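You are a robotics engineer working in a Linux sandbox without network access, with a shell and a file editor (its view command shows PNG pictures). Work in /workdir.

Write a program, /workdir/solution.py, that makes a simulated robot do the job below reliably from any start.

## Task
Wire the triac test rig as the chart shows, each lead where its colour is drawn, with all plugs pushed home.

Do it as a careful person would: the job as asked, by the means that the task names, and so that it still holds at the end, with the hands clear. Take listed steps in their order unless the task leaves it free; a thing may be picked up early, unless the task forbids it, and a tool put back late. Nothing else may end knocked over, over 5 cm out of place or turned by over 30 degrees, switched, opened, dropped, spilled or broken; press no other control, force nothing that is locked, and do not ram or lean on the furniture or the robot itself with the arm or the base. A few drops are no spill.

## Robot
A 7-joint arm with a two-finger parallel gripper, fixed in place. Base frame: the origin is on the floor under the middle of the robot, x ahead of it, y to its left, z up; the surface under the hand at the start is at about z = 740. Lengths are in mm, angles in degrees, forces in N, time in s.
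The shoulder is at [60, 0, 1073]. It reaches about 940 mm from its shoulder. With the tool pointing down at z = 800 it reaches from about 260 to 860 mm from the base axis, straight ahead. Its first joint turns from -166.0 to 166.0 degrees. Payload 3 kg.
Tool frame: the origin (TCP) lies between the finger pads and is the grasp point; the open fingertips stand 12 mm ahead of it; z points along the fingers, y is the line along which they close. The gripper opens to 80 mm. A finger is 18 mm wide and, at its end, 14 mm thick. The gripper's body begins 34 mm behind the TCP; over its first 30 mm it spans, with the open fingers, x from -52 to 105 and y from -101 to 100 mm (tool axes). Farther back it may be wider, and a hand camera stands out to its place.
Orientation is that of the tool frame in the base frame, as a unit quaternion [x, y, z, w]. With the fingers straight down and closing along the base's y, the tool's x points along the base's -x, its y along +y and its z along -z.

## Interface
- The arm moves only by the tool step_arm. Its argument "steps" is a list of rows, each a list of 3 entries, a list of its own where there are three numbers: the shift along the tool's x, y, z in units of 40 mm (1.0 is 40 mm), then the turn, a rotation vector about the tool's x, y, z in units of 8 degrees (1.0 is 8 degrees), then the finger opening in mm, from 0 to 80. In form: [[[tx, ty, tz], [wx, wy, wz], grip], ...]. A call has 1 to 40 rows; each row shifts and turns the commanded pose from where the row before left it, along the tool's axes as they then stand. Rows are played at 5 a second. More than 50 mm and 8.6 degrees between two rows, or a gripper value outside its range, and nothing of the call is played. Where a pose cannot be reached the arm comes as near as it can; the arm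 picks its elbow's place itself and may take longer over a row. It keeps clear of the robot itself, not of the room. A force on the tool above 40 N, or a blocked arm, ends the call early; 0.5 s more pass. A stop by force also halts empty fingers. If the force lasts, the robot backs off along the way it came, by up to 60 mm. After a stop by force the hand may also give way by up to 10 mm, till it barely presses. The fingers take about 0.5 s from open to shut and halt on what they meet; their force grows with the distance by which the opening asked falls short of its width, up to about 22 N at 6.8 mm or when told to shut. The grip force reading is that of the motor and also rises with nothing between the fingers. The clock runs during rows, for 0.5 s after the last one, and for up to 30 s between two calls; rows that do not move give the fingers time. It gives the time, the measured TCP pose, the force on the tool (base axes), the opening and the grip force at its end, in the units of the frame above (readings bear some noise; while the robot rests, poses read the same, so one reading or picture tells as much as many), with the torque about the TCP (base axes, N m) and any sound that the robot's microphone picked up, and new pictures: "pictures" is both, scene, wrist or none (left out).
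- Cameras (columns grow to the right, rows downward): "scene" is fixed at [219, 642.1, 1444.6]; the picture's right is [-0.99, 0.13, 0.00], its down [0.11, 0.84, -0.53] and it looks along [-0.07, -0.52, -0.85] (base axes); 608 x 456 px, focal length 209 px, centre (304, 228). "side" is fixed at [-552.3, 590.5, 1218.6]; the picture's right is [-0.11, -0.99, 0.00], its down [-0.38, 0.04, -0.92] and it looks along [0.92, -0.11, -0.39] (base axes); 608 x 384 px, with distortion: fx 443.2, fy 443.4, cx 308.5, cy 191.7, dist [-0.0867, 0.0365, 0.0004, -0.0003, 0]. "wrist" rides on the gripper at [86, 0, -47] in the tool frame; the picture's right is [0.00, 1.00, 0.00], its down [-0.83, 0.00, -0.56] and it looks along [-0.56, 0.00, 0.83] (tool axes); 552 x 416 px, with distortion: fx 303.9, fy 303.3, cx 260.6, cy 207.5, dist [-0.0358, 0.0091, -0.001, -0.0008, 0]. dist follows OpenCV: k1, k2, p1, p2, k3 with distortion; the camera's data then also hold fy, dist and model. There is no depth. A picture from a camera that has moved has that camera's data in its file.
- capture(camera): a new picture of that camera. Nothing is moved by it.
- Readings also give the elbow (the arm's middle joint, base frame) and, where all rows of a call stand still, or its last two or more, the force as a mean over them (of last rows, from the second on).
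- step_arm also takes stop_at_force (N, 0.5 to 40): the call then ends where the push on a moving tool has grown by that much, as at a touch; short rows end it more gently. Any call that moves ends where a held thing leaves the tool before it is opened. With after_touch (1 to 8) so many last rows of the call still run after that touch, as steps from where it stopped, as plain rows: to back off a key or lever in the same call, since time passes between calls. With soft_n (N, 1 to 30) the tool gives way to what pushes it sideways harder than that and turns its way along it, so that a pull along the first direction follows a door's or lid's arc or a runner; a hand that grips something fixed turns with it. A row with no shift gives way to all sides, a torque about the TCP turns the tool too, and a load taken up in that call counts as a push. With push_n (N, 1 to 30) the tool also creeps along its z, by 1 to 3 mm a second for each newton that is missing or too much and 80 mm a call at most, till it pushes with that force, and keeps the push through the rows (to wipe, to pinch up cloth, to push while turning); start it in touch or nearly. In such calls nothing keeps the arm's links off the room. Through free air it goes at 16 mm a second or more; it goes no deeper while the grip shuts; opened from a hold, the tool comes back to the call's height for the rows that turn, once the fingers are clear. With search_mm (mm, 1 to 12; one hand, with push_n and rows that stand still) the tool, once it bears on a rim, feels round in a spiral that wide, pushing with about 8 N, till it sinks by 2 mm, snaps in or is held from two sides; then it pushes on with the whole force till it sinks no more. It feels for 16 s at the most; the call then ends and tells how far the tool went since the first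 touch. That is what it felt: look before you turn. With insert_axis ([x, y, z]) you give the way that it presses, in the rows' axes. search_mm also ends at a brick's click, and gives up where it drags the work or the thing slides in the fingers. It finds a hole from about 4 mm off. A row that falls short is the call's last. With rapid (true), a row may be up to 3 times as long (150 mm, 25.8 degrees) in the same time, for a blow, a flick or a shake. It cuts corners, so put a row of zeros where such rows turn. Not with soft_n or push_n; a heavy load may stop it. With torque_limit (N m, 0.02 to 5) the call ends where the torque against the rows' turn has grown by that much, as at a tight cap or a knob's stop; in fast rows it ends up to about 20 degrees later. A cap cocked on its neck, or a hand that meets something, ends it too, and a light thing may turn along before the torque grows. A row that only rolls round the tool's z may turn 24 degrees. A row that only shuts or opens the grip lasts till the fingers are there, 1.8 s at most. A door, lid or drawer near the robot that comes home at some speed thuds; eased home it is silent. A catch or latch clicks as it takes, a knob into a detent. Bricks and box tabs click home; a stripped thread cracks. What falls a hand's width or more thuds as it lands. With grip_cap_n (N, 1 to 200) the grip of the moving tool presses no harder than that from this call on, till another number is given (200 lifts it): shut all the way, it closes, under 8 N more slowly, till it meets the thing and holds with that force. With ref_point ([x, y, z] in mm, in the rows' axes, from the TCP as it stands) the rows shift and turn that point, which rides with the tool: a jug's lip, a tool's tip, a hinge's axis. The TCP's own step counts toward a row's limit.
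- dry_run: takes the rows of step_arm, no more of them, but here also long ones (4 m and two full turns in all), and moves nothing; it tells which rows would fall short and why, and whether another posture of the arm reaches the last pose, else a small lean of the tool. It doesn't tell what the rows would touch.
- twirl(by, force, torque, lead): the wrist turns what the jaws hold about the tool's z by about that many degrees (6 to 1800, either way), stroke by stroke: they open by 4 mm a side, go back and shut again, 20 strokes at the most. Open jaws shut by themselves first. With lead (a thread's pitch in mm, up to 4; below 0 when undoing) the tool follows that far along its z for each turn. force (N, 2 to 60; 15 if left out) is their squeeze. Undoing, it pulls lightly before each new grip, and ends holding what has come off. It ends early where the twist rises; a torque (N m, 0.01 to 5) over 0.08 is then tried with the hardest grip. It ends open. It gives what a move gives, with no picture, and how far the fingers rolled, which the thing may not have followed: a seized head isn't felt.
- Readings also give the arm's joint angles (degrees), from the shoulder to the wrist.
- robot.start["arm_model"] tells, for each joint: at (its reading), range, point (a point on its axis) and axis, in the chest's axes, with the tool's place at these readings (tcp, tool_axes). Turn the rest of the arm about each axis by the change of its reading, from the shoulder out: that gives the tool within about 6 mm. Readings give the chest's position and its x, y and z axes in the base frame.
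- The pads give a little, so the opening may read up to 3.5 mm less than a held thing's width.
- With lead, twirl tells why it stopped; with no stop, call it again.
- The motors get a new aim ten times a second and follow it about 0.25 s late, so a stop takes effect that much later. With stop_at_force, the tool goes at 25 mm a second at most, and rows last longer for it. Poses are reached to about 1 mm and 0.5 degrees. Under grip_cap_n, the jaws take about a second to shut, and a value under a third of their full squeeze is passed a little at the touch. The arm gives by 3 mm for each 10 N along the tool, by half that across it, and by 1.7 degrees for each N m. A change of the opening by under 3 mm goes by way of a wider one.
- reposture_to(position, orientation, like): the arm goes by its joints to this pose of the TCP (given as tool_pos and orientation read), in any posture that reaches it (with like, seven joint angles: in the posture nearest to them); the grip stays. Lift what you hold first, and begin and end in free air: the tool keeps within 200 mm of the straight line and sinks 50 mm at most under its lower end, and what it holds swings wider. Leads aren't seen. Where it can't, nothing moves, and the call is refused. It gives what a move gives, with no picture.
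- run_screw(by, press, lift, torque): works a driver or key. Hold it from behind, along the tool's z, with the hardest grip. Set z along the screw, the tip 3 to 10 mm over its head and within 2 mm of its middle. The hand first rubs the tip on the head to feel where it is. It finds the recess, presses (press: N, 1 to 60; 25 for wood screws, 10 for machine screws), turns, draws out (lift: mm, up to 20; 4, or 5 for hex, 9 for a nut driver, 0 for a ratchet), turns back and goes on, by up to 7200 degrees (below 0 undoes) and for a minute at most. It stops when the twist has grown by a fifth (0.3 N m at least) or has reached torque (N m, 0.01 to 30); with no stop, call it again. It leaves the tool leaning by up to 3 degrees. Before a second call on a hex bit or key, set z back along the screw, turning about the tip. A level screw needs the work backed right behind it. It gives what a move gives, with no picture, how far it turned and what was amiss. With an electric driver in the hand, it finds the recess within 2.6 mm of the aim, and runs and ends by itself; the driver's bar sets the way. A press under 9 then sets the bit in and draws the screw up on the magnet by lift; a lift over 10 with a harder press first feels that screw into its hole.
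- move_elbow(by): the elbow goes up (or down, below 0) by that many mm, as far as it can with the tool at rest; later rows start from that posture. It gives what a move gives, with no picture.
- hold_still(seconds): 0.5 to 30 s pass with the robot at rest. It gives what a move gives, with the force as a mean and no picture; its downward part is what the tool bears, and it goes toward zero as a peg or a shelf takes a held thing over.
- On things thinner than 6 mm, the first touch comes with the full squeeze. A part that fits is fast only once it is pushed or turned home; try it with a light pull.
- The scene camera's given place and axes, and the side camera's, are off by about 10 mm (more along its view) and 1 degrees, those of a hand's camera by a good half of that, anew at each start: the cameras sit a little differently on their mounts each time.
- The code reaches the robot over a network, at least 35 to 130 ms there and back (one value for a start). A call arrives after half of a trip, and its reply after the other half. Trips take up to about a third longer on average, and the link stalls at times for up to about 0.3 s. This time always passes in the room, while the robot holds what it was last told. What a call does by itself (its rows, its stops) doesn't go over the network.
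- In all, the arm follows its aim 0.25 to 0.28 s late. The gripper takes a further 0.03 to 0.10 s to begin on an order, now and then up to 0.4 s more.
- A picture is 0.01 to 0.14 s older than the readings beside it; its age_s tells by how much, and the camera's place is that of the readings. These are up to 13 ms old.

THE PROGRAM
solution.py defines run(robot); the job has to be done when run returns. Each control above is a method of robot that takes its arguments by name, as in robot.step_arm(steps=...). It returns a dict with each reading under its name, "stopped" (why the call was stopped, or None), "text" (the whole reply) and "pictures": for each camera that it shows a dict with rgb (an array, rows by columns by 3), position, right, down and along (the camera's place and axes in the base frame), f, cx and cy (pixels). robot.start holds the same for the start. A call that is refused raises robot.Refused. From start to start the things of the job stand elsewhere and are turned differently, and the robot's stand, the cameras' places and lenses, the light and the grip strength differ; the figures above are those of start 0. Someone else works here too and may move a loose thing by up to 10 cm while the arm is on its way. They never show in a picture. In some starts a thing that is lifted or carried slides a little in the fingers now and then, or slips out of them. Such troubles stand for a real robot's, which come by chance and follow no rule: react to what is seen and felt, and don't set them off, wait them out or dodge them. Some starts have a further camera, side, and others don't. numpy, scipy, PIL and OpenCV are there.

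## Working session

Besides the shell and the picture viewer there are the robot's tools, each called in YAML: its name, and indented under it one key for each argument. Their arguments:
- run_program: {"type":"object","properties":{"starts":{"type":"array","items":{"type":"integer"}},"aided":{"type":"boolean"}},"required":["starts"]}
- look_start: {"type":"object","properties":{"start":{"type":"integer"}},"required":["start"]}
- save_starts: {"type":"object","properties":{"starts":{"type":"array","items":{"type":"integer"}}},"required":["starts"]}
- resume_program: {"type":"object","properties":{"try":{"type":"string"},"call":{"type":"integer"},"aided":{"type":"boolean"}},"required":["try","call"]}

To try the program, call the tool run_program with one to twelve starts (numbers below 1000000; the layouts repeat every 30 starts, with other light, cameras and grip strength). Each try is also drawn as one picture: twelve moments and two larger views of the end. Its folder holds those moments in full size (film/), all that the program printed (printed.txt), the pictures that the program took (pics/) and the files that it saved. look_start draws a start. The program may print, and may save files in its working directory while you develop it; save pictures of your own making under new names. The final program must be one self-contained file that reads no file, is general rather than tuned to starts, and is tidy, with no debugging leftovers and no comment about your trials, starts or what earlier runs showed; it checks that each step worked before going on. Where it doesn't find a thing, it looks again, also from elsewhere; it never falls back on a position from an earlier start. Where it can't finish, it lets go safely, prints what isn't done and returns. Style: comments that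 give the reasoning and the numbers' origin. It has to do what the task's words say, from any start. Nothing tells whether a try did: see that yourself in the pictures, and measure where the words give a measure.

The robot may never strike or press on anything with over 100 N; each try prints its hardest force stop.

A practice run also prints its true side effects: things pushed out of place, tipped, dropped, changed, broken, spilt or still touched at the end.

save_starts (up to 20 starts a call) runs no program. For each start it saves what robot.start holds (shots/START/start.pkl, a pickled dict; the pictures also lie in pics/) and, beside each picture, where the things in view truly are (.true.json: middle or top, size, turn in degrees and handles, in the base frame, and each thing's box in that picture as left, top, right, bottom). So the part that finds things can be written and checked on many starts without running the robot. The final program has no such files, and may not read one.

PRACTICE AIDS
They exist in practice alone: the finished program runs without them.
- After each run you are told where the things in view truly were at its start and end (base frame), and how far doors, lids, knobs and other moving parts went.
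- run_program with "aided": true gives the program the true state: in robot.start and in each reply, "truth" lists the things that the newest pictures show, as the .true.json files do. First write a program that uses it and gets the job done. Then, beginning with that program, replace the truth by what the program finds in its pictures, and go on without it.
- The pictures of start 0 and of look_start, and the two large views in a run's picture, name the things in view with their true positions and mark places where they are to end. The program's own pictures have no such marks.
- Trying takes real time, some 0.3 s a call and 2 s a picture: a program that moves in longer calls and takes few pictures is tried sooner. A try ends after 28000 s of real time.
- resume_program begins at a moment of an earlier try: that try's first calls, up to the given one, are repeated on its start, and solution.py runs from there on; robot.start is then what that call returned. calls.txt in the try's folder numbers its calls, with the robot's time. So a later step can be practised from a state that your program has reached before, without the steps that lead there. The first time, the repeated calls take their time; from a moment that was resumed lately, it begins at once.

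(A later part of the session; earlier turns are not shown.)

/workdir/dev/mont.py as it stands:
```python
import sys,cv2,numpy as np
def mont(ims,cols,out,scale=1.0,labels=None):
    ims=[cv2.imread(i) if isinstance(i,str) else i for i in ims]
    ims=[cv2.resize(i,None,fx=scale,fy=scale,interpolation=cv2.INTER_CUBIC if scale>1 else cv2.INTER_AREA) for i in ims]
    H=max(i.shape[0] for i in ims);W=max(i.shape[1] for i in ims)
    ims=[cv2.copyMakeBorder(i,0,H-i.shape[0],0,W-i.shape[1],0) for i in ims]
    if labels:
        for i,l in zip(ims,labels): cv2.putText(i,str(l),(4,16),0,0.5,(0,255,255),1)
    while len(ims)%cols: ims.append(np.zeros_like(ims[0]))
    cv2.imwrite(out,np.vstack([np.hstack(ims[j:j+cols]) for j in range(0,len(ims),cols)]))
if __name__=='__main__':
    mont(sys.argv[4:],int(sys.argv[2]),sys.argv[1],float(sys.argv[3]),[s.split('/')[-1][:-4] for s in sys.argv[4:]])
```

```bash
cd /workdir/runs/010_start0; ls -l --time-style=full-iso ../010_start*/d*survey.jpg | awk '{print substr($7,1,8),substr($9,8)}' | tr '\n' ' '; echo; grep -v 'pic \|^rig\|^chart' note.txt | cut -c1-200; python ../../dev/mont.py ../../v/m.png 3 0.75 d*survey.jpg;  python ../../dev/mont.py ../../v/m2.png 4 0.75 $(ls d*side_*.jpg | head -8)
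```

```text
00:13:12 start0/d01_survey.jpg 00:18:16 start0/d11_survey.jpg 00:19:48 start0/d14_survey.jpg 00:23:30 start0/d23_survey.jpg 00:26:46 start0/d32_survey.jpg 00:30:17 start0/d38_survey.jpg 00:33:58 start0/d44_survey.jpg 00:34:39 start0/d47_survey.jpg 00:35:22 start0/d50_survey.jpg 00:36:07 start0/d53_survey.jpg 00:13:05 start4/d01_survey.jpg 00:16:36 start4/d10_survey.jpg 00:20:13 start4/d19_survey.jpg 00:23:26 start4/d28_survey.jpg 00:26:28 start4/d33_survey.jpg 00:29:31 start4/d38_survey.jpg 00:29:55 start4/d40_survey.jpg 00:30:03 start4/d41_survey.jpg 00:30:24 start4/d43_survey.jpg 
survey t=40 blu(-298,-84,5) blu(-250,-80,5) red(-168,-94,12) red(-121,-89,10) whi(-67,-89,-22) whi(-26,-120,-27) yel(43,-99,-10) yel(91,-106,-10) bla(142,-70,4) ora(149,-166,15) bla(190,-67,3) ora(196
try red [-168.4  -94.     6. ] 12.14
  plug red [-168.2  -93.8    6.9] 12.25 0.17 0.92 3
  socket 1 place [-151. -150.    6.]
  grasp ('along -4 skew 0 tilt 10 open 24 w 12 lift 0.8 cost 0.0', [0, 0])
  picked [ 0.4  0.2 -0.2] 11.5 [-0.1 -0.2  0.7]
     half [-166.6  -93.9  234.9] [ 0.1  0.3 -0.6] 11.5 [84.4, 17.5, -1.1, 116.0, -30.9, 30.4, 63.0]
     top [-165.7  -90.3  463.2] [ 0.7 -0.6 -0.4] 11.5 [81.4, 5.5, 4.1, 98.9, -19.7, 57.3, 48.5]
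     over [-151.9  -68.2  459. ] [-0.4 -0.1  0.4] 11.5 [79.8, 7.3, 3.4, 97.0, -18.4, 57.2, 46.0]
     flat [-149.2 -188.8  269.7] [-0.   0.3  0.4] 11.5 [81.3, 1.8, 7.0, 131.3, -33.3, 32.8, 69.2]
  pushed [-0.5 -0.2 -1.5] True [-2.2  0.9 -0.9]
try red [-151. -150.    6.] -0.0
  plug red [-152.8 -166.1    7.4] 2.7 -0.34 0.91 3
  socket 2 place None
  grasp ('along -4 skew 0 tilt 10 open 24 w 12 lift 0.8 cost 0.0', [0, 0])
  picked [-0.6 -0.4  0.4] 11.2 [ 0. -0.  3.]
  RIM [-0.1 -8.4 -0.6]
      t=131.6 [-164.3  -15.2   40.9] F[-0.1 -6.4 -0.9] op 11.6 ['push_n', 'search_mm', 'insert_axis'] stopped in row 2: it sank and bears again, or is held from two sides; the commanded pose is now th
  pushed [ 1.5  5.8 -4. ] False [  2.8 -11.7   1.6]
survey t=147 blu(-298,-84,5) blu(-250,-80,6) red(-175,-127,51) whi(-80,-74,-49) whi(-45,-95,-82) yel(43,-99,-9) yel(91,-106,-10) bla(142,-70,4) ora(149,-166,15) bla(190,-67,3) ora(196,-154,13) taken 1
try red [-174.9 -126.8    6. ] 50.98
  plug red [-174.8 -126.6    6.6] 50.55 0.91 0.92 3
  socket 2 place None
  grasp ('along -4 skew 0 tilt 10 open 18 w 12 lift 4.8 cost 4.0', [20, 0])
  picked [0.2 0.7 0.3] 11.0 [ 0.1 -0.   0.2]
  pushed [-0.7 -1.1 -1.5] True [-0.9 -1.6  0.5]
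survey t=186 blu(-298,-84,5) blu(-250,-80,5) whi(-80,-73,-49) whi(-45,-95,-82) yel(42,-99,-8) yel(91,-106,-9) bla(142,-71,3) ora(149,-166,16) bla(190,-67,3) ora(196,-154,13) taken 2
try black [190.2 -67.3   6. ] 2.97
  plug black [190.3 -66.2   6.9] 3.84 -1.92 0.87 3
  socket 7 place [ -24. -150.    6.]
  grasp ('along -4 skew 0 tilt 10 open 24 w 12 lift 0.8 cost 0.0', [0, 0])
      t=205.7 [191.8 -72.6  15.3] F[-0.1 -0.5  0.7] op 23.8 ['stop_at_force'] stopped in row 6: the force on the tool passed its limit at 40 N (the readings are from after the stop); the commanded pos
      t=206.5 [191.8 -72.4  15.6] F[-0.1 -0.3  0. ] op 23.8 [] None ['stops so far: 1, the hardest at 40 N']
      t=207.7 [191.8 -72.4  15.5] F[-0.  -0.3  0.1] op 11.2 [] None ['stops so far: 1, the hardest at 40 N']
  picked [ 1.1 -0.8  1.3] 11.2 [-0.  -0.3  0.1]
      t=210.9 [192.6 -81.3 237.2] F[-0.3  0.3  0. ] op 11.2 [] None ['stops so far: 1, the hardest at 40 N']
     half [192.6 -81.3 237.2] [-0.3  0.3  0. ] 11.2 [41.4, -0.9, 6.7, 144.9, -6.8, 11.3, 9.4]
      t=220.5 [192.6 -90.5 458.8] F[-0.1  0.3 -0.6] op 11.2 ['stop_at_force'] None ['stops so far: 1, the hardest at 40 N']
     top [192.6 -90.5 458.8] [-0.1  0.3 -0.6] 11.2 [42.4, -20.0, 6.0, 129.3, 1.0, 45.4, 2.9]
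      t=223.4 [-24.1 -68.4 462.1] F[-0.8 -0.  -0.6] op 11.2 [] None ['stops so far: 1, the hardest at 40 N']
     over [-24.1 -68.4 462.1] [-0.8 -0.  -0.6] 11.2 [45.8, -6.2, 25.1, 113.4, -10.7, 49.8, 31.6]
      t=227.5 [ -25.1 -187.9  271.2] F[-0.2 -0.9  0.3] op 11.2 [] None ['stops so far: 1, the hardest at 40 N']
     flat [ -25.1 -187.9  271.2] [-0.2 -0.9  0.3] 11.2 [48.6, -12.3, 28.1, 147.9, -19.0, 22.9, 48.4]
      t=229.6 [  32.8 -172.1  158.3] F[ 0.4 -0.1 -0.3] op 11.2 [] None ['stops so far: 1, the hardest at 40 N']
      t=232.0 [ 86.2 -44.7  44.2] F[ 0.2 -0.2  0.2] op 11.2 [] None ['stops so far: 1, the hardest at 40 N']
      t=232.8 [ 85.1 -47.1  44.5] F[ 0.3 -1.4  0.5] op 11.2 [] None ['stops so far: 1, the hardest at 40 N']
      t=233.6 [ 86.2 -46.1  45.9] F[-0.3 -0.8 -0.6] op 11.2 [] None ['stops so far: 1, the hardest at 40 N']
      t=234.4 [ 85.9 -46.3  43.6] F[ 0.4 -0.1 -0.2] op 11.2 [] None ['stops so far: 1, the hardest at 40 N']
      t=236.7 [ 85.6 -37.9  44.3] F[-0.4 -1.5 -0.1] op 11.2 ['stop_at_force'] stopped in row 6: the force on the tool changed by as much as was asked; the commanded pose now lies on the row's line, as
  RIM [-0.4  0.3 -0.2]
      t=241.3 [ 84.9 -24.   42.6] F[-0.1 -5.7 -0.6] op 11.2 ['push_n', 'search_mm', 'insert_axis'] stopped in row 2: it sank and bears again, or is held from two sides; the commanded pose is now the m
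      t=243.1 [ 84.9 -19.9  42.5] F[-0.   0.3  0.4] op 11.2 ['stop_at_force'] stopped in row 6: the force on the tool changed by as much as was asked; the commanded pose now lies on the row's line, as
  pushed [-1.1  0.4 -2. ] True [-0.   0.3  0.4]
      t=244.3 [ 85.  -20.   42.5] F[-0.1 -0.1  0.2] op 22.6 [] None ['stops so far: 1, the hardest at 40 N']
      t=245.4 [ 86.3 -30.7 105.2] F[ 0.3 -0.6 -0.2] op 22.6 [] None ['stops so far: 1, the hardest at 40 N']
try black [ -24. -150.    6.] -0.0
      t=246.8 [ -25.2 -124.6  105.8] F[ 0.5  0.2 -0.3] op 0.1 [] None ['stops so far: 1, the hardest at 40 N']
      t=249.5 [ -27.  -248.    99.9] F[ 0.  -0.1 -0.1] op 0.1 [] None ['stops so far: 1, the hardest at 40 N']
      t=251.3 [  85.1 -179.4   99.6] F[-1.1  0.1  0.1] op 0.1 [] None ['stops so far: 1, the hardest at 40 N']
  plug black [  11.6 -183.3    7.6] 61.5 -3.02 0.89 3
  socket 3 place None
  grasp ('along -4 skew 12 tilt 10 open 28 w 12 lift 0.8 cost 1.5', [0, 0])
      t=254.2 [  31.  -191.4  105.4] F[ 0.1 -1.   0.3] op 28.0 [] None ['stops so far: 1, the hardest at 40 N']
      t=255.2 [  24.1 -188.4   58.7] F[ 0.1 -0.2 -0.4] op 28.0 [] None ['stops so far: 1, the hardest at 40 N']
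      t=256.2 [  20.5 -186.7   35.1] F[-0.6  0.1  0.5] op 28.0 [] None ['stops so far: 1, the hardest at 40 N']
      t=258.0 [  15.6 -185.2   14.6] F[-0.1 -0.1 -0.3] op 28.0 ['stop_at_force'] None ['stops so far: 1, the hardest at 40 N']
      t=258.8 [  15.9 -185.5   14.3] F[-1.4  0.7  1.9] op 27.9 [] None ['stops so far: 1, the hardest at 40 N']
      t=260.0 [  16.2 -186.2   14.3] F[-0.4 -1.9  3.8] op 11.7 [] None ['stops so far: 1, the hardest at 40 N']
  picked [ 0.  -0.7  0.1] 11.7 [-0.4 -1.9  3.8]
      t=263.8 [-125.9  -42.7   40. ] F[-1.  -0.8 -0.4] op 11.7 [] None ['stops so far: 1, the hardest at 40 N']
      t=264.6 [-125.2  -46.8   41.8] F[ 1.1 -0.7 -0.5] op 11.7 [] None ['stops so far: 1, the hardest at 40 N']
      t=265.4 [-125.7  -45.8   41.8] F[0.4 0.8 0.2] op 11.7 [] None ['stops so far: 1, the hardest at 40 N']
      t=267.7 [-126.6  -30.5   40.2] F[-2.4 -3.  -2.3] op 11.7 ['stop_at_force'] None ['stops so far: 1, the hardest at 40 N']
      t=270.3 [-126.8  -20.4   40.9] F[-1.6 -3.  -0.6] op 11.7 ['stop_at_force'] stopped in row 10: the force on the tool changed by as much as was asked; the commanded pose now lies on the row's line
  pushed [-0.8 -0.8 -0.5] True [-1.6 -3.  -0.6]
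      t=271.7 [-125.9  -19.5   41. ] F[-0.4 -0.7 -0.2] op 21.7 [] None ['stops so far: 1, the hardest at 40 N']
      t=272.7 [-127.5  -35.9  103.8] F[ 0.8 -0.9 -0.6] op 21.7 [] None ['stops so far: 1, the hardest at 40 N']
      t=274.3 [-148.4 -148.1  248.3] F[ 0.4  0.2 -0.9] op 0.0 [] None ['stops so far: 1, the hardest at 40 N']
      t=276.9 [ 149.2 -150.6  243.1] F[-0.4 -0.6  0. ] op 0.0 [] None ['stops so far: 1, the hardest at 40 N']
survey t=277 blu(-298,-84,5) blu(-250,-80,5) whi(-79,-74,-50) whi(-45,-95,-82) yel(44,-98,-7) yel(90,-106,-9) ora(149,-166,13) ora(196,-154,14) taken 4
try orange [ 195.6 -154.3    6. ] 14.36
      t=283.8 [ 190.  -128.9  105.4] F[-0.1 -0.6  0.3] op 0.0 [] None ['stops so far: 1, the hardest at 40 N']
      t=286.0 [ 139.2 -204.4  101.5] F[-0.1  0.2  1.1] op 0.0 [] None ['stops so far: 1, the hardest at 40 N']
      t=287.8 [ 267.7 -171.9   99.9] F[0.1 0.6 0.3] op 0.0 [] None ['stops so far: 1, the hardest at 40 N']
  plug orange [ 195.3 -153.5    6.7] 14.48 0.33 0.92 3
  socket 9 place [ 276. -150.    6.]
  grasp ('along -4 skew 0 tilt 10 open 24 w 12 lift 0.8 cost 0.0', [0, 0])
      t=290.4 [ 200.6 -173.1  105.6] F[-0.6  0.6  0.4] op 23.9 [] None ['stops so far: 1, the hardest at 40 N']
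      t=291.4 [ 197.2 -166.8   57.9] F[-0.6  0.3  0. ] op 23.9 [] None ['stops so far: 1, the hardest at 40 N']
      t=292.4 [ 198.6 -162.7   33.9] F[-0.4  0.5  0.8] op 23.9 [] None ['stops so far: 1, the hardest at 40 N']
      t=293.3 [ 197.9 -162.    36.6] F[-0.4  1.   0.2] op 23.9 [] None ['stops so far: 1, the hardest at 40 N']
      t=294.1 [ 197.2 -162.7   34.7] F[0.1 0.3 0. ] op 23.9 [] None ['stops so far: 1, the hardest at 40 N']
      t=295.9 [ 197.2 -158.3   14.3] F[ 0.8 -0.4  1.2] op 24.1 ['stop_at_force'] None ['stops so far: 1, the hardest at 40 N']
      t=297.1 [ 197.2 -158.3   14.3] F[-0.  -0.2  0.2] op 11.5 [] None ['stops so far: 1, the hardest at 40 N']
  picked [0.6 0.4 0.1] 11.5 [-0.  -0.2  0.2]
      t=300.4 [ 195.9 -125.   238.5] F[ 0.5 -0.6 -0.5] op 11.5 [] None ['stops so far: 1, the hardest at 40 N']
     half [ 195.9 -125.   238.5] [ 0.5 -0.6 -0.5] 11.5 [7.9, -10.3, 44.4, 152.6, 18.5, 10.4, -9.2]
      t=310.1 [199.8 -87.9 459.4] F[ 0.  -0.1  0. ] op 11.5 ['stop_at_force'] None ['stops so far: 1, the hardest at 40 N']
     top [199.8 -87.9 459.4] [ 0.  -0.1  0. ] 11.5 [8.7, -24.1, 34.9, 128.2, 18.9, 47.8, -10.4]
      t=311.6 [274.  -68.1 459.5] F[ 0.2  0.2 -0.6] op 11.5 [] None ['stops so far: 1, the hardest at 40 N']
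     over [274.  -68.1 459.5] [ 0.2  0.2 -0.6] 11.5 [6.0, -18.2, 30.3, 124.6, 17.2, 47.3, -16.9]
      t=315.6 [ 277.  -190.6  270.2] F[-0.2 -0.1 -0.2] op 11.5 [] None ['stops so far: 1, the hardest at 40 N']
     flat [ 277.  -190.6  270.2] [-0.2 -0.1 -0.2] 11.5 [18.1, -25.2, 24.6, 160.9, 33.5, 20.1, -31.6]
      t=318.5 [ 223.3 -169.7  160.7] F[-0.1  0.7 -0.1] op 11.5 [] None ['stops so far: 1, the hardest at 40 N']
      t=321.7 [164.3 -44.1  43. ] F[-0.6  0.7 -0.6] op 11.4 [] None ['stops so far: 1, the hardest at 40 N']
      t=322.6 [165.9 -46.3  43.7] F[-1.3  1.   0.4] op 11.4 [] None ['stops so far: 1, the hardest at 40 N']
      t=323.4 [166.7 -45.5  42.9] F[-0.   0.6 -0.2] op 11.4 [] None ['stops so far: 1, the hardest at 40 N']
      t=325.0 [165.3 -45.   43.2] F[0.6 0.2 0.2] op 11.4 [] None ['stops so far: 1, the hardest at 40 N']
      t=327.4 [165.2 -30.3  42.3] F[ 0.5 -2.8 -1.2] op 11.4 ['stop_at_force'] None ['stops so far: 1, the hardest at 40 N']
      t=330.0 [165.  -19.3  42.1] F[-0.4 -0.7 -0.8] op 11.5 ['stop_at_force'] stopped in row 10: the force on the tool changed by as much as was asked; the commanded pose now lies on the row's line, a
  pushed [-1.  -0.1 -1.2] True [-0.4 -0.7 -0.8]
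      t=331.1 [165.  -19.2  42.1] F[ 0.1 -0.2 -0.2] op 21.7 [] None ['stops so far: 1, the hardest at 40 N']
      t=332.1 [166.  -31.  105.4] F[ 0.8  0.6 -0.8] op 21.7 [] None ['stops so far: 1, the hardest at 40 N']
try orange [ 276. -150.    6.] -0.0
      t=333.6 [ 277.2 -121.9  103.3] F[-0.1 -1.1  0. ] op 0.0 [] None ['stops so far: 1, the hardest at 40 N']
      t=336.2 [ 214.6 -154.9  101.9] F[ 0.2 -1.1  0.6] op 0.0 [] None ['stops so far: 1, the hardest at 40 N']
      t=338.0 [ 327.9 -216.6  103.5] F[-0.1  0.4  0.2] op 0.0 [] None ['stops so far: 1, the hardest at 40 N']
  plug orange [ 289.1 -153.9    6.7] -71.63 -0.86 0.91 3
  socket 10 place None
  grasp ('along -4 skew 0 tilt 10 open 24 w 12 lift 0.8 cost 0.0', [0, 0])
      t=340.7 [ 267.1 -161.3  101.5] F[0.1 0.2 0.6] op 24.2 [] None ['stops so far: 1, the hardest at 40 N']
      t=341.9 [ 277.5 -159.3   59.6] F[-0.1 -0.  -0.2] op 24.2 [] None ['stops so far: 1, the hardest at 40 N']
      t=342.9 [ 280.  -155.7   35.1] F[-0.3  0.7  0.1] op 24.2 [] None ['stops so far: 1, the hardest at 40 N']
      t=343.7 [ 280.5 -157.4   34.2] F[-0.6 -0.  -0.4] op 24.2 [] None ['stops so far: 1, the hardest at 40 N']
      t=344.5 [ 280.1 -156.6   35.8] F[0.4 0.3 0. ] op 24.2 [] None ['stops so far: 1, the hardest at 40 N']
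      t=346.6 [ 284.4 -154.7   14.3] F[0.6 1.3 1. ] op 24.2 ['stop_at_force'] stopped in row 6: the force on the tool changed by as much as was asked; the commanded pose now lies on the row's line, as
      t=347.4 [ 284.4 -154.7   14.3] F[0.6 0.1 1.5] op 23.9 [] None ['stops so far: 1, the hardest at 40 N']
      t=348.6 [ 284.1 -154.8   14.4] F[0.1 0.1 0.5] op 11.4 [] None ['stops so far: 1, the hardest at 40 N']
  picked [0.2 0.8 0.2] 11.4 [0.1 0.1 0.5]
      t=352.4 [232.  -45.3  44.3] F[ 0.7  0.4 -0.3] op 11.4 [] None ['stops so far: 1, the hardest at 40 N']
      t=353.2 [231.4 -45.   42.9] F[-0.6 -0.  -0.8] op 11.4 [] None ['stops so far: 1, the hardest at 40 N']
      t=355.6 [231.  -30.1  42.8] F[-3.2 -3.2 -1.1] op 11.3 ['stop_at_force'] None ['stops so far: 1, the hardest at 40 N']
      t=358.4 [231.3 -17.8  41.8] F[-0.6  0.6 -2.1] op 11.3 ['stop_at_force'] stopped in row 11: the force on the tool changed by as much as was asked; the commanded pose now lies on the row's line, a
  pushed [-0.7  1.2 -1.6] True [-0.6  0.6 -2.1]
      t=359.8 [231.9 -17.8  43.8] F[-0.1  0.5 -1.5] op 22.5 [] None ['stops so far: 1, the hardest at 40 N']
      t=360.8 [231.7 -27.9 104.9] F[ 0.  -0.1 -0.6] op 22.5 [] None ['stops so far: 1, the hardest at 40 N']
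      t=362.6 [ 150.9 -148.3  249.2] F[0.4 0.4 0.6] op 0.1 [] None ['stops so far: 1, the hardest at 40 N']
      t=365.3 [-152.5 -149.1  242.4] F[ 0.1 -0.5  0.5] op 0.1 [] None ['stops so far: 1, the hardest at 40 N']
survey t=365 blu(-298,-84,6) blu(-250,-80,5) whi(-80,-74,-49) whi(-45,-95,-82) yel(43,-99,-6) yel(90,-106,-9) taken 6
try white [-79.7 -73.7   6. ] -49.3
      t=371.3 [-66.5 -55.3 104.7] F[-0.3 -0.1  0.7] op 0.1 [] None ['stops so far: 1, the hardest at 40 N']
      t=373.7 [-150.2  -71.6  101.8] F[ 1.6 -0.1  0.8] op 0.1 [] None ['stops so far: 1, the hardest at 40 N']
      t=375.5 [ -37.9 -137.   103. ] F[-0.6  0.6 -0.7] op 0.1 [] None ['stops so far: 1, the hardest at 40 N']
  plug white [-76.9 -73.7   7.8] -49.47 -1.25 0.88 3
  socket 11 place [ 157. -150.    6.]
  grasp None
try blue [-298.1  -84.3    6. ] 5.53
      t=379.5 [-300.7  -71.5  102.8] F[-0.3 -0.1  0. ] op 0.1 [] None ['stops so far: 1, the hardest at 40 N']
      t=381.8 [-357.4 -125.1  101.1] F[1.  0.6 0.4] op 0.1 [] None ['stops so far: 1, the hardest at 40 N']
      t=383.7 [-228.4 -113.4  102.7] F[ 0.2 -0.8 -0.3] op 0.1 [] None ['stops so far: 1, the hardest at 40 N']
  plug blue [-296.9  -84.4    7.2] 5.11 -0.28 0.92 3
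  socket 5 place [ 134. -150.    6.]
  grasp ('along -4 skew 0 tilt 10 open 24 w 12 lift 0.8 cost 0.0', [0, 0])
      t=386.9 [-295.1 -105.6  102.2] F[ 0.4 -0.2 -0.9] op 23.8 [] None ['stops so far: 1, the hardest at 40 N']
      t=388.7 [-297.5  -98.7   58.4] F[-0.8  0.8 -0.4] op 23.8 [] None ['stops so far: 1, the hardest at 40 N']
      t=389.7 [-293.9  -92.4   34.9] F[-0.2 -0.2  0.3] op 23.8 [] None ['stops so far: 1, the hardest at 40 N']
      t=390.5 [-297.5  -93.9   36.6] F[0.1 0.3 0.2] op 23.8 [] None ['stops so far: 1, the hardest at 40 N']
      t=391.3 [-295.5  -93.7   35.2] F[-0.4 -0.9  0.4] op 23.8 [] None ['stops so far: 1, the hardest at 40 N']
      t=393.1 [-296.1  -90.8   14.6] F[0.4 0.4 0. ] op 23.8 ['stop_at_force'] None ['stops so far: 1, the hardest at 40 N']
      t=393.9 [-295.8  -89.3   14.5] F[ 0.3 -0.6  1.4] op 24.2 [] None ['stops so far: 1, the hardest at 40 N']
      t=394.7 [-297.1  -89.2   14.3] F[1.8 0.2 3.3] op 24.4 [] None ['stops so far: 1, the hardest at 40 N']
      t=395.5 [-297.   -89.8   14.4] F[0.5 2.5 3.2] op 23.9 [] None ['stops so far: 1, the hardest at 40 N']
      t=396.7 [-297.1  -89.9   14.4] F[0.5 0.6 2.7] op 11.4 [] None ['stops so far: 1, the hardest at 40 N']
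  picked [-0.7 -0.   0.2] 11.4 [0.5 0.6 2.7]
      t=399.9 [-289.4  -89.4  235.5] F[ 0.2  0.4 -1.1] op 11.4 [] None ['stops so far: 1, the hardest at 40 N']
      t=409.5 [-276.2  -90.5  460.7] F[-0.3  0.7 -0.1] op 11.4 ['stop_at_force'] None ['stops so far: 1, the hardest at 40 N']
      t=414.3 [131.3 -69.2 460.6] F[0.8 0.  0.2] op 11.4 [] None ['stops so far: 1, the hardest at 40 N']
      t=418.3 [ 134.7 -187.8  270.8] F[ 0.5  0.4 -0.5] op 11.4 [] None ['stops so far: 1, the hardest at 40 N']
      t=420.3 [  56.8 -169.   160. ] F[0.2 0.2 0.4] op 11.4 [] None ['stops so far: 1, the hardest at 40 N']
      t=422.7 [-19.3 -46.1  44. ] F[-0.4  0.2  1.5] op 11.4 [] None ['stops so far: 1, the hardest at 40 N']
      t=423.5 [-20.  -45.1  42.9] F[ 0.4 -0.6 -0.3] op 11.4 [] None ['stops so far: 1, the hardest at 40 N']
      t=425.9 [-20.9 -29.9  42.9] F[-0.4 -2.8 -3. ] op 11.4 ['stop_at_force'] None ['stops so far: 1, the hardest at 40 N']
      t=428.4 [-20.8 -20.2  42.4] F[-0.4 -2.5 -1.1] op 11.4 ['stop_at_force'] stopped in row 10: the force on the tool changed by as much as was asked; the commanded pose now lies on the row's line, a
  pushed [-0.8 -0.8 -1. ] True [-0.4 -2.5 -1.1]
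      t=429.6 [-20.9 -20.   43.3] F[-0.   0.  -0.4] op 21.3 [] None ['stops so far: 1, the hardest at 40 N']
      t=430.6 [-19.9 -30.9 104.5] F[ 0.5 -0.1 -0.4] op 21.3 [] None ['stops so far: 1, the hardest at 40 N']
try blue [ 134. -150.    6.] -0.0
      t=432.2 [ 133.2 -124.7  105.8] F[ 0.1 -0.5  0. ] op 0.1 [] None ['stops so far: 1, the hardest at 40 N']
      t=435.4 [  31.9 -150.4  100.2] F[ 0.1  0.2 -0.2] op 0.1 [] None ['stops so far: 1, the hardest at 40 N']
      t=437.2 [ 144.8 -217.   102.8] F[-0.4  0.1  1.7] op 0.1 [] None ['stops so far: 1, the hardest at 40 N']
  plug blue [ 106.  -152.8    7.3] -53.7 -0.03 0.92 3
  socket 6 place None
  grasp ('along -1 skew -24 tilt 10 open 27 w 12 lift 0.8 cost 4.8', [0, 4])
      t=440.2 [  89.3 -156.1  101.8] F[ 0.3  0.1 -0.5] op 27.0 [] None ['stops so far: 1, the hardest at 40 N']
      t=442.0 [  94.9 -155.4   60.3] F[-0.6 -0.1 -0.2] op 27.0 [] None ['stops so far: 1, the hardest at 40 N']
      t=443.0 [ 101.4 -155.    33.9] F[ 0.6 -0.6  0. ] op 27.0 [] None ['stops so far: 1, the hardest at 40 N']
      t=443.8 [  98.6 -154.    36.3] F[ 0.3 -1.  -0.2] op 27.0 [] None ['stops so far: 1, the hardest at 40 N']
      t=444.6 [  99.5 -154.8   35.1] F[-0.8  0.1 -0.6] op 27.0 [] None ['stops so far: 1, the hardest at 40 N']
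      t=446.4 [ 103.7 -153.8   14.3] F[ 0.2 -0.9 -0.4] op 27.0 ['stop_at_force'] None ['stops so far: 1, the hardest at 40 N']
      t=447.6 [ 104.  -153.5   14.3] F[-0.6 -1.9  2.7] op 11.2 [] None ['stops so far: 1, the hardest at 40 N']
  picked [0.2 0.2 0.1] 11.2 [-0.6 -1.9  2.7]
      t=451.6 [ 45.  -42.5  42.5] F[1.3 0.2 0.6] op 11.2 [] None ['stops so far: 1, the hardest at 40 N']
      t=452.4 [ 46.  -41.5  43.5] F[0.1 0.  0.8] op 11.2 [] None ['stops so far: 1, the hardest at 40 N']
      t=454.8 [ 45.2 -27.6  42.2] F[-2.2 -2.8  0.4] op 11.2 ['stop_at_force'] None ['stops so far: 1, the hardest at 40 N']
      t=457.5 [ 45.1 -16.4  41.5] F[-2.8  1.  -1.7] op 11.2 ['stop_at_force'] stopped in row 10: the force on the tool changed by as much as was asked; the commanded pose now lies on the row's line, a
  pushed [-0.9 -0.2 -1.8] True [-2.8  1.  -1.7]
      t=458.7 [ 46.7 -16.5  43.5] F[-0.4  0.3 -0.3] op 22.2 [] None ['stops so far: 1, the hardest at 40 N']
      t=459.7 [ 47.2 -26.4 104.6] F[-0.4  0.5 -1. ] op 22.2 [] None ['stops so far: 1, the hardest at 40 N']
      t=461.5 [ 149.2 -149.4  243. ] F[-0.2  0.1 -0.5] op 0.0 [] None ['stops so far: 1, the hardest at 40 N']
      t=464.0 [-151.3 -150.8  249.9] F[-0.5  0.2 -0.5] op 0.0 [] None ['stops so far: 1, the hardest at 40 N']
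survey t=464 whi(-79,-73,-50) whi(-45,-95,-82) yel(43,-99,-6) yel(90,-106,-9) taken 8
try white [-79.3 -73.2   6. ] -49.53
      t=468.8 [-65.1 -51.6 102.7] F[-0.2  0.5  0.3] op 0.0 [] None ['stops so far: 1, the hardest at 40 N']
      t=472.0 [-150.7  -71.6  100.6] F[ 0.8  1.  -0.2] op 0.0 [] None ['stops so far: 1, the hardest at 40 N']
      t=474.5 [ -36.8 -136.9  102.3] F[-0.3  0.8  0.7] op 0.0 [] None ['stops so far: 1, the hardest at 40 N']
  plug white [-77.  -74.1   7.9] -49.69 -1.03 0.88 3
  socket 11 place [ 158. -150.    6.]
  grasp None
try yellow [  89.9 -105.9    6. ] -8.85
      t=478.4 [ 93.2 -82.3 105.1] F[-0.3 -0.4  1. ] op 0.0 [] None ['stops so far: 1, the hardest at 40 N']
      t=480.6 [  19.4 -132.   101.8] F[-0.1  0.5  0. ] op 0.0 [] None ['stops so far: 1, the hardest at 40 N']
      t=482.4 [ 149.1 -149.9  100.5] F[-0.4  0.6  0.7] op 0.0 [] None ['stops so far: 1, the hardest at 40 N']
  plug yellow [  90.5 -105.6    6.7] -8.89 0.57 0.92 3
  socket 0 place [-110. -162.    6.]
  grasp ('along -4 skew 0 tilt 10 open 24 w 12 lift 0.8 cost 0.0', [0, 0])
      t=485.1 [  87.9 -125.1  102.4] F[ 0.3 -0.7 -0.2] op 23.8 [] None ['stops so far: 1, the hardest at 40 N']
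      t=486.1 [  88.6 -119.7   59.4] F[0.3 0.1 0.3] op 23.8 [] None ['stops so far: 1, the hardest at 40 N']
      t=487.1 [  88.5 -114.1   35.2] F[ 0.6  0.6 -0.3] op 23.8 [] None ['stops so far: 1, the hardest at 40 N']
      t=488.9 [  89.2 -111.1   14.4] F[ 1.1 -0.8  2.5] op 24.0 ['stop_at_force'] None ['stops so far: 1, the hardest at 40 N']
      t=490.1 [  89.3 -111.2   14.4] F[0.1 0.  0.4] op 11.3 [] None ['stops so far: 1, the hardest at 40 N']
  picked [-0.4 -0.3  0.2] 11.3 [0.1 0.  0.4]
      t=493.2 [  88.6 -100.1  237.3] F[-0.6 -0.6  0.4] op 11.3 [] None ['stops so far: 1, the hardest at 40 N']
      t=502.7 [ 89.  -89.  460.6] F[0.1 0.6 0.1] op 11.3 ['stop_at_force'] None ['stops so far: 1, the hardest at 40 N']
      t=506.1 [-109.2  -83.2  461.2] F[ 0.8 -0.1 -0.7] op 11.3 [] None ['stops so far: 1, the hardest at 40 N']
      t=510.2 [-109.8 -199.8  270.1] F[-0.4 -0.2 -0.1] op 11.3 [] None ['stops so far: 1, the hardest at 40 N']
      t=512.2 [-191.9 -181.9  157. ] F[-0.1 -0.3 -0.1] op 11.3 [] None ['stops so far: 1, the hardest at 40 N']
      t=514.6 [-270.7  -47.    47.1] F[0.5 0.4 0.5] op 11.3 [] None ['stops so far: 1, the hardest at 40 N']
      t=515.4 [-272.1  -45.7   43.8] F[ 1.  0. -1.] op 11.3 [] None ['stops so far: 1, the hardest at 40 N']
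      t=517.8 [-272.8  -30.8   42.5] F[ 0.1 -2.5  0.8] op 11.3 ['stop_at_force'] None ['stops so far: 1, the hardest at 40 N']
      t=520.5 [-272.8  -19.2   42.1] F[ 0.1  1.9 -0.4] op 11.4 ['stop_at_force'] stopped in row 10: the force on the tool changed by as much as was asked; the commanded pose now lies on the row's line
  pushed [-0.8  0.6 -1.3] True [ 0.1  1.9 -0.4]
      t=521.6 [-272.3  -19.8   42.7] F[-0.2  0.  -0.1] op 22.3 [] None ['stops so far: 1, the hardest at 40 N']
      t=523.4 [-272.6  -30.6  105.3] F[-0.1 -0.4 -1.5] op 22.3 [] None ['stops so far: 1, the hardest at 40 N']
try yellow [-110. -162.    6.] -0.0
      t=525.0 [-111.7 -137.8  103.3] F[ 0.4 -0.6 -0.3] op 0.0 [] None ['stops so far: 1, the hardest at 40 N']
      t=527.1 [-207.9 -207.6   99.4] F[1.2 0.2 0.1] op 0.0 [] None ['stops so far: 1, the hardest at 40 N']
      t=528.9 [ -82.7 -186.3  103. ] F[ 0.  -0.6  0.2] op 0.0 [] None ['stops so far: 1, the hardest at 40 N']
  plug yellow [-151.9 -161.5    5.9] 8.54 0.26 0.91 3
  socket 4 place None
  grasp ('along -4 skew 0 tilt 10 open 24 w 12 lift 0.8 cost 0.0', [0, 0])
      t=530.8 [-149.4 -182.   102.8] F[-0.3 -0.4  0.7] op 24.2 [] None ['stops so far: 1, the hardest at 40 N']
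      t=531.8 [-149.7 -175.2   59.7] F[-0.1  0.6  0.7] op 24.2 [] None ['stops so far: 1, the hardest at 40 N']
      t=532.8 [-150.9 -171.8   35.3] F[ 0.7 -0.1  0. ] op 24.2 [] None ['stops so far: 1, the hardest at 40 N']
      t=533.7 [-150.7 -170.5   36.6] F[ 0.1  0.4 -0.3] op 24.2 [] None ['stops so far: 1, the hardest at 40 N']
      t=534.5 [-150.8 -170.4   34.1] F[ 0.  -0.8 -0.2] op 24.2 [] None ['stops so far: 1, the hardest at 40 N']
      t=536.3 [-150.9 -165.8   14.6] F[ 0.7  0.  -0.2] op 24.2 ['stop_at_force'] None ['stops so far: 1, the hardest at 40 N']
      t=537.1 [-150.3 -166.8   14.3] F[-0.1 -0.6  0.8] op 24.2 [] None ['stops so far: 1, the hardest at 40 N']
      t=537.9 [-150.6 -166.9   14.3] F[2.1 0.9 2.3] op 23.6 [] None ['stops so far: 1, the hardest at 40 N']
      t=539.1 [-151.3 -167.2   14.3] F[1.3 0.5 2.8] op 11.3 [] None ['stops so far: 1, the hardest at 40 N']
  picked [-0.2 -0.4  0.1] 11.3 [1.3 0.5 2.8]
      t=541.9 [-59.2 -46.6  43.1] F[ 0.2 -0.5  0.4] op 11.3 [] None ['stops so far: 1, the hardest at 40 N']
      t=542.7 [-60.  -45.4  42.9] F[-0.3 -1.1 -0.6] op 11.3 [] None ['stops so far: 1, the hardest at 40 N']
      t=545.1 [-60.5 -32.2  42.3] F[-1.  -2.5 -3.4] op 11.3 ['stop_at_force'] None ['stops so far: 1, the hardest at 40 N']
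      t=547.8 [-60.9 -20.1  41.9] F[-1.2 -1.2 -2.4] op 11.3 ['stop_at_force'] stopped in row 10: the force on the tool changed by as much as was asked; the commanded pose now lies on the row's line, a
  pushed [-0.9 -0.3 -1.4] True [-1.2 -1.2 -2.4]
      t=548.9 [-60.1 -19.3  44. ] F[ 0.3  0.1 -0.9] op 22.7 [] None ['stops so far: 1, the hardest at 40 N']
      t=549.9 [-59.9 -33.  104.4] F[-0.3 -0.7 -1.3] op 22.7 [] None ['stops so far: 1, the hardest at 40 N']
      t=551.8 [-151.6 -149.3  245.6] F[-0.4 -1.   0.7] op 0.1 [] None ['stops so far: 1, the hardest at 40 N']
      t=554.5 [ 152.4 -147.9  247.4] F[0.6 0.6 0. ] op 0.1 [] None ['stops so far: 1, the hardest at 40 N']
survey t=554 whi(-80,-73,-49) whi(-46,-96,-82) taken 10
try white [-79.6 -73.2   6. ] -49.36
      t=559.4 [-70.6 -52.1 100.8] F[0.4 0.8 0.1] op 0.1 [] None ['stops so far: 1, the hardest at 40 N']
      t=562.6 [-146.9  -70.7  101.6] F[-1.1  0.1 -0.4] op 0.1 [] None ['stops so far: 1, the hardest at 40 N']
      t=565.2 [ -41.3 -138.7  101.7] F[0.2 0.4 0.2] op 0.1 [] None ['stops so far: 1, the hardest at 40 N']
  plug white [-76.7 -73.4   7.6] -49.18 -1.93 0.88 3
  socket 11 place [ 157. -150.    6.]
  grasp None
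try white [-45.6 -95.6   6. ] -81.78
      t=568.6 [-34.3 -74.7 105.1] F[ 0.6 -0.1 -0.9] op 0.1 [] None ['stops so far: 1, the hardest at 40 N']
      t=571.1 [-119.3  -91.6  102.8] F[-0.4  0.7 -0.1] op 0.1 [] None ['stops so far: 1, the hardest at 40 N']
      t=572.9 [  -4.6 -158.6  100. ] F[-0.3  0.7 -0.4] op 0.1 [] None ['stops so far: 1, the hardest at 40 N']
  plug white [-45.8 -95.8   8.1] -81.1 -0.7 0.89 3
  socket 11 place [ 157. -150.    6.]
  grasp None
      t=576.2 [-151.  -148.9  249.1] F[-0.2  1.2 -1.7] op 0.1 [] None ['stops so far: 1, the hardest at 40 N']
      t=578.8 [ 149.7 -148.7  243.5] F[0.7 0.1 0. ] op 0.1 [] None ['stops so far: 1, the hardest at 40 N']
survey t=579 whi(-79,-73,-49) whi(-45,-95,-81) taken 10
try white [-79.3 -73.2   6. ] -49.38
      t=582.8 [-68.1 -51.4 102.8] F[0.4 1.2 1. ] op 0.1 [] None ['stops so far: 1, the hardest at 40 N']
      t=585.9 [-149.7  -74.9  103. ] F[-0.1  0.3 -0.4] op 0.1 [] None ['stops so far: 1, the hardest at 40 N']
      t=588.4 [ -39.3 -135.4  102. ] F[-0.6  0.7 -0.4] op 0.1 [] None ['stops so far: 1, the hardest at 40 N']
  plug white [-77.  -73.7   8.1] -49.34 -1.48 0.86 3
  socket 11 place [ 157. -150.    6.]
  grasp None
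try white [-45.1 -95.4   6. ] -81.49
      t=591.9 [-34.2 -76.1 104.9] F[ 0.7 -0.6 -0.3] op 0.1 [] None ['stops so far: 1, the hardest at 40 N']
      t=595.1 [-117.9  -92.1  100.4] F[-0.3 -0.3  0.1] op 0.1 [] None ['stops so far: 1, the hardest at 40 N']
      t=597.7 [  -8.4 -159.8  103. ] F[-0.4 -0.6  0.8] op 0.1 [] None ['stops so far: 1, the hardest at 40 N']
  plug white [-46.  -95.6   8.1] -81.24 -0.59 0.9 3
  socket 11 place [ 157. -150.    6.]
  grasp None
      t=601.3 [-152.9 -147.2  247.8] F[ 0.7 -1.3 -0.1] op 0.1 [] None ['stops so far: 1, the hardest at 40 N']
      t=603.9 [ 149.  -151.8  243.1] F[-0.2  0.5  0.7] op 0.1 [] None ['stops so far: 1, the hardest at 40 N']
survey t=604 whi(-79,-73,-49) whi(-45,-95,-82) taken 10
try white [-79.3 -73.3   6. ] -49.12
      t=608.6 [-62.8 -52.9 105.6] F[-0.4  1.3 -0.3] op 0.1 [] None ['stops so far: 1, the hardest at 40 N']
      t=610.7 [-150.2  -69.5  103.7] F[0.8 0.4 0.6] op 0.1 [] None ['stops so far: 1, the hardest at 40 N']
      t=613.2 [ -41.7 -138.2   99.8] F[-0.1 -0.4 -0.3] op 0.1 [] None ['stops so far: 1, the hardest at 40 N']
  plug white [-76.9 -73.5   7.5] -48.87 -2.0 0.86 3
  socket 11 place [ 157. -150.    6.]
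  grasp None
try white [-45.3 -95.3   6. ] -81.58
      t=616.6 [-31.8 -75.4 104.1] F[-0.   0.7 -0.8] op 0.1 [] None ['stops so far: 1, the hardest at 40 N']
      t=618.9 [-117.7  -91.9  101.6] F[-0.2  0.9  0.3] op 0.1 [] None ['stops so far: 1, the hardest at 40 N']
      t=620.7 [ -10.1 -157.   100.4] F[ 0.6  0.3 -0.3] op 0.1 [] None ['stops so far: 1, the hardest at 40 N']
  plug white [-46.1 -95.8   7.6] -81.32 -0.45 0.89 3
  socket 11 place [ 157. -150.    6.]
  grasp None
      t=624.9 [-150.  -148.3  246.1] F[ 0.4  0.2 -0.4] op 0.1 [] None ['stops so far: 1, the hardest at 40 N']
      t=628.3 [ 149.4 -150.3  246.3] F[ 0.  -0.7 -0.1] op 0.1 [] None ['stops so far: 1, the hardest at 40 N']
survey t=628 whi(-80,-73,-49) whi(-51,-95,-82) taken 10
```

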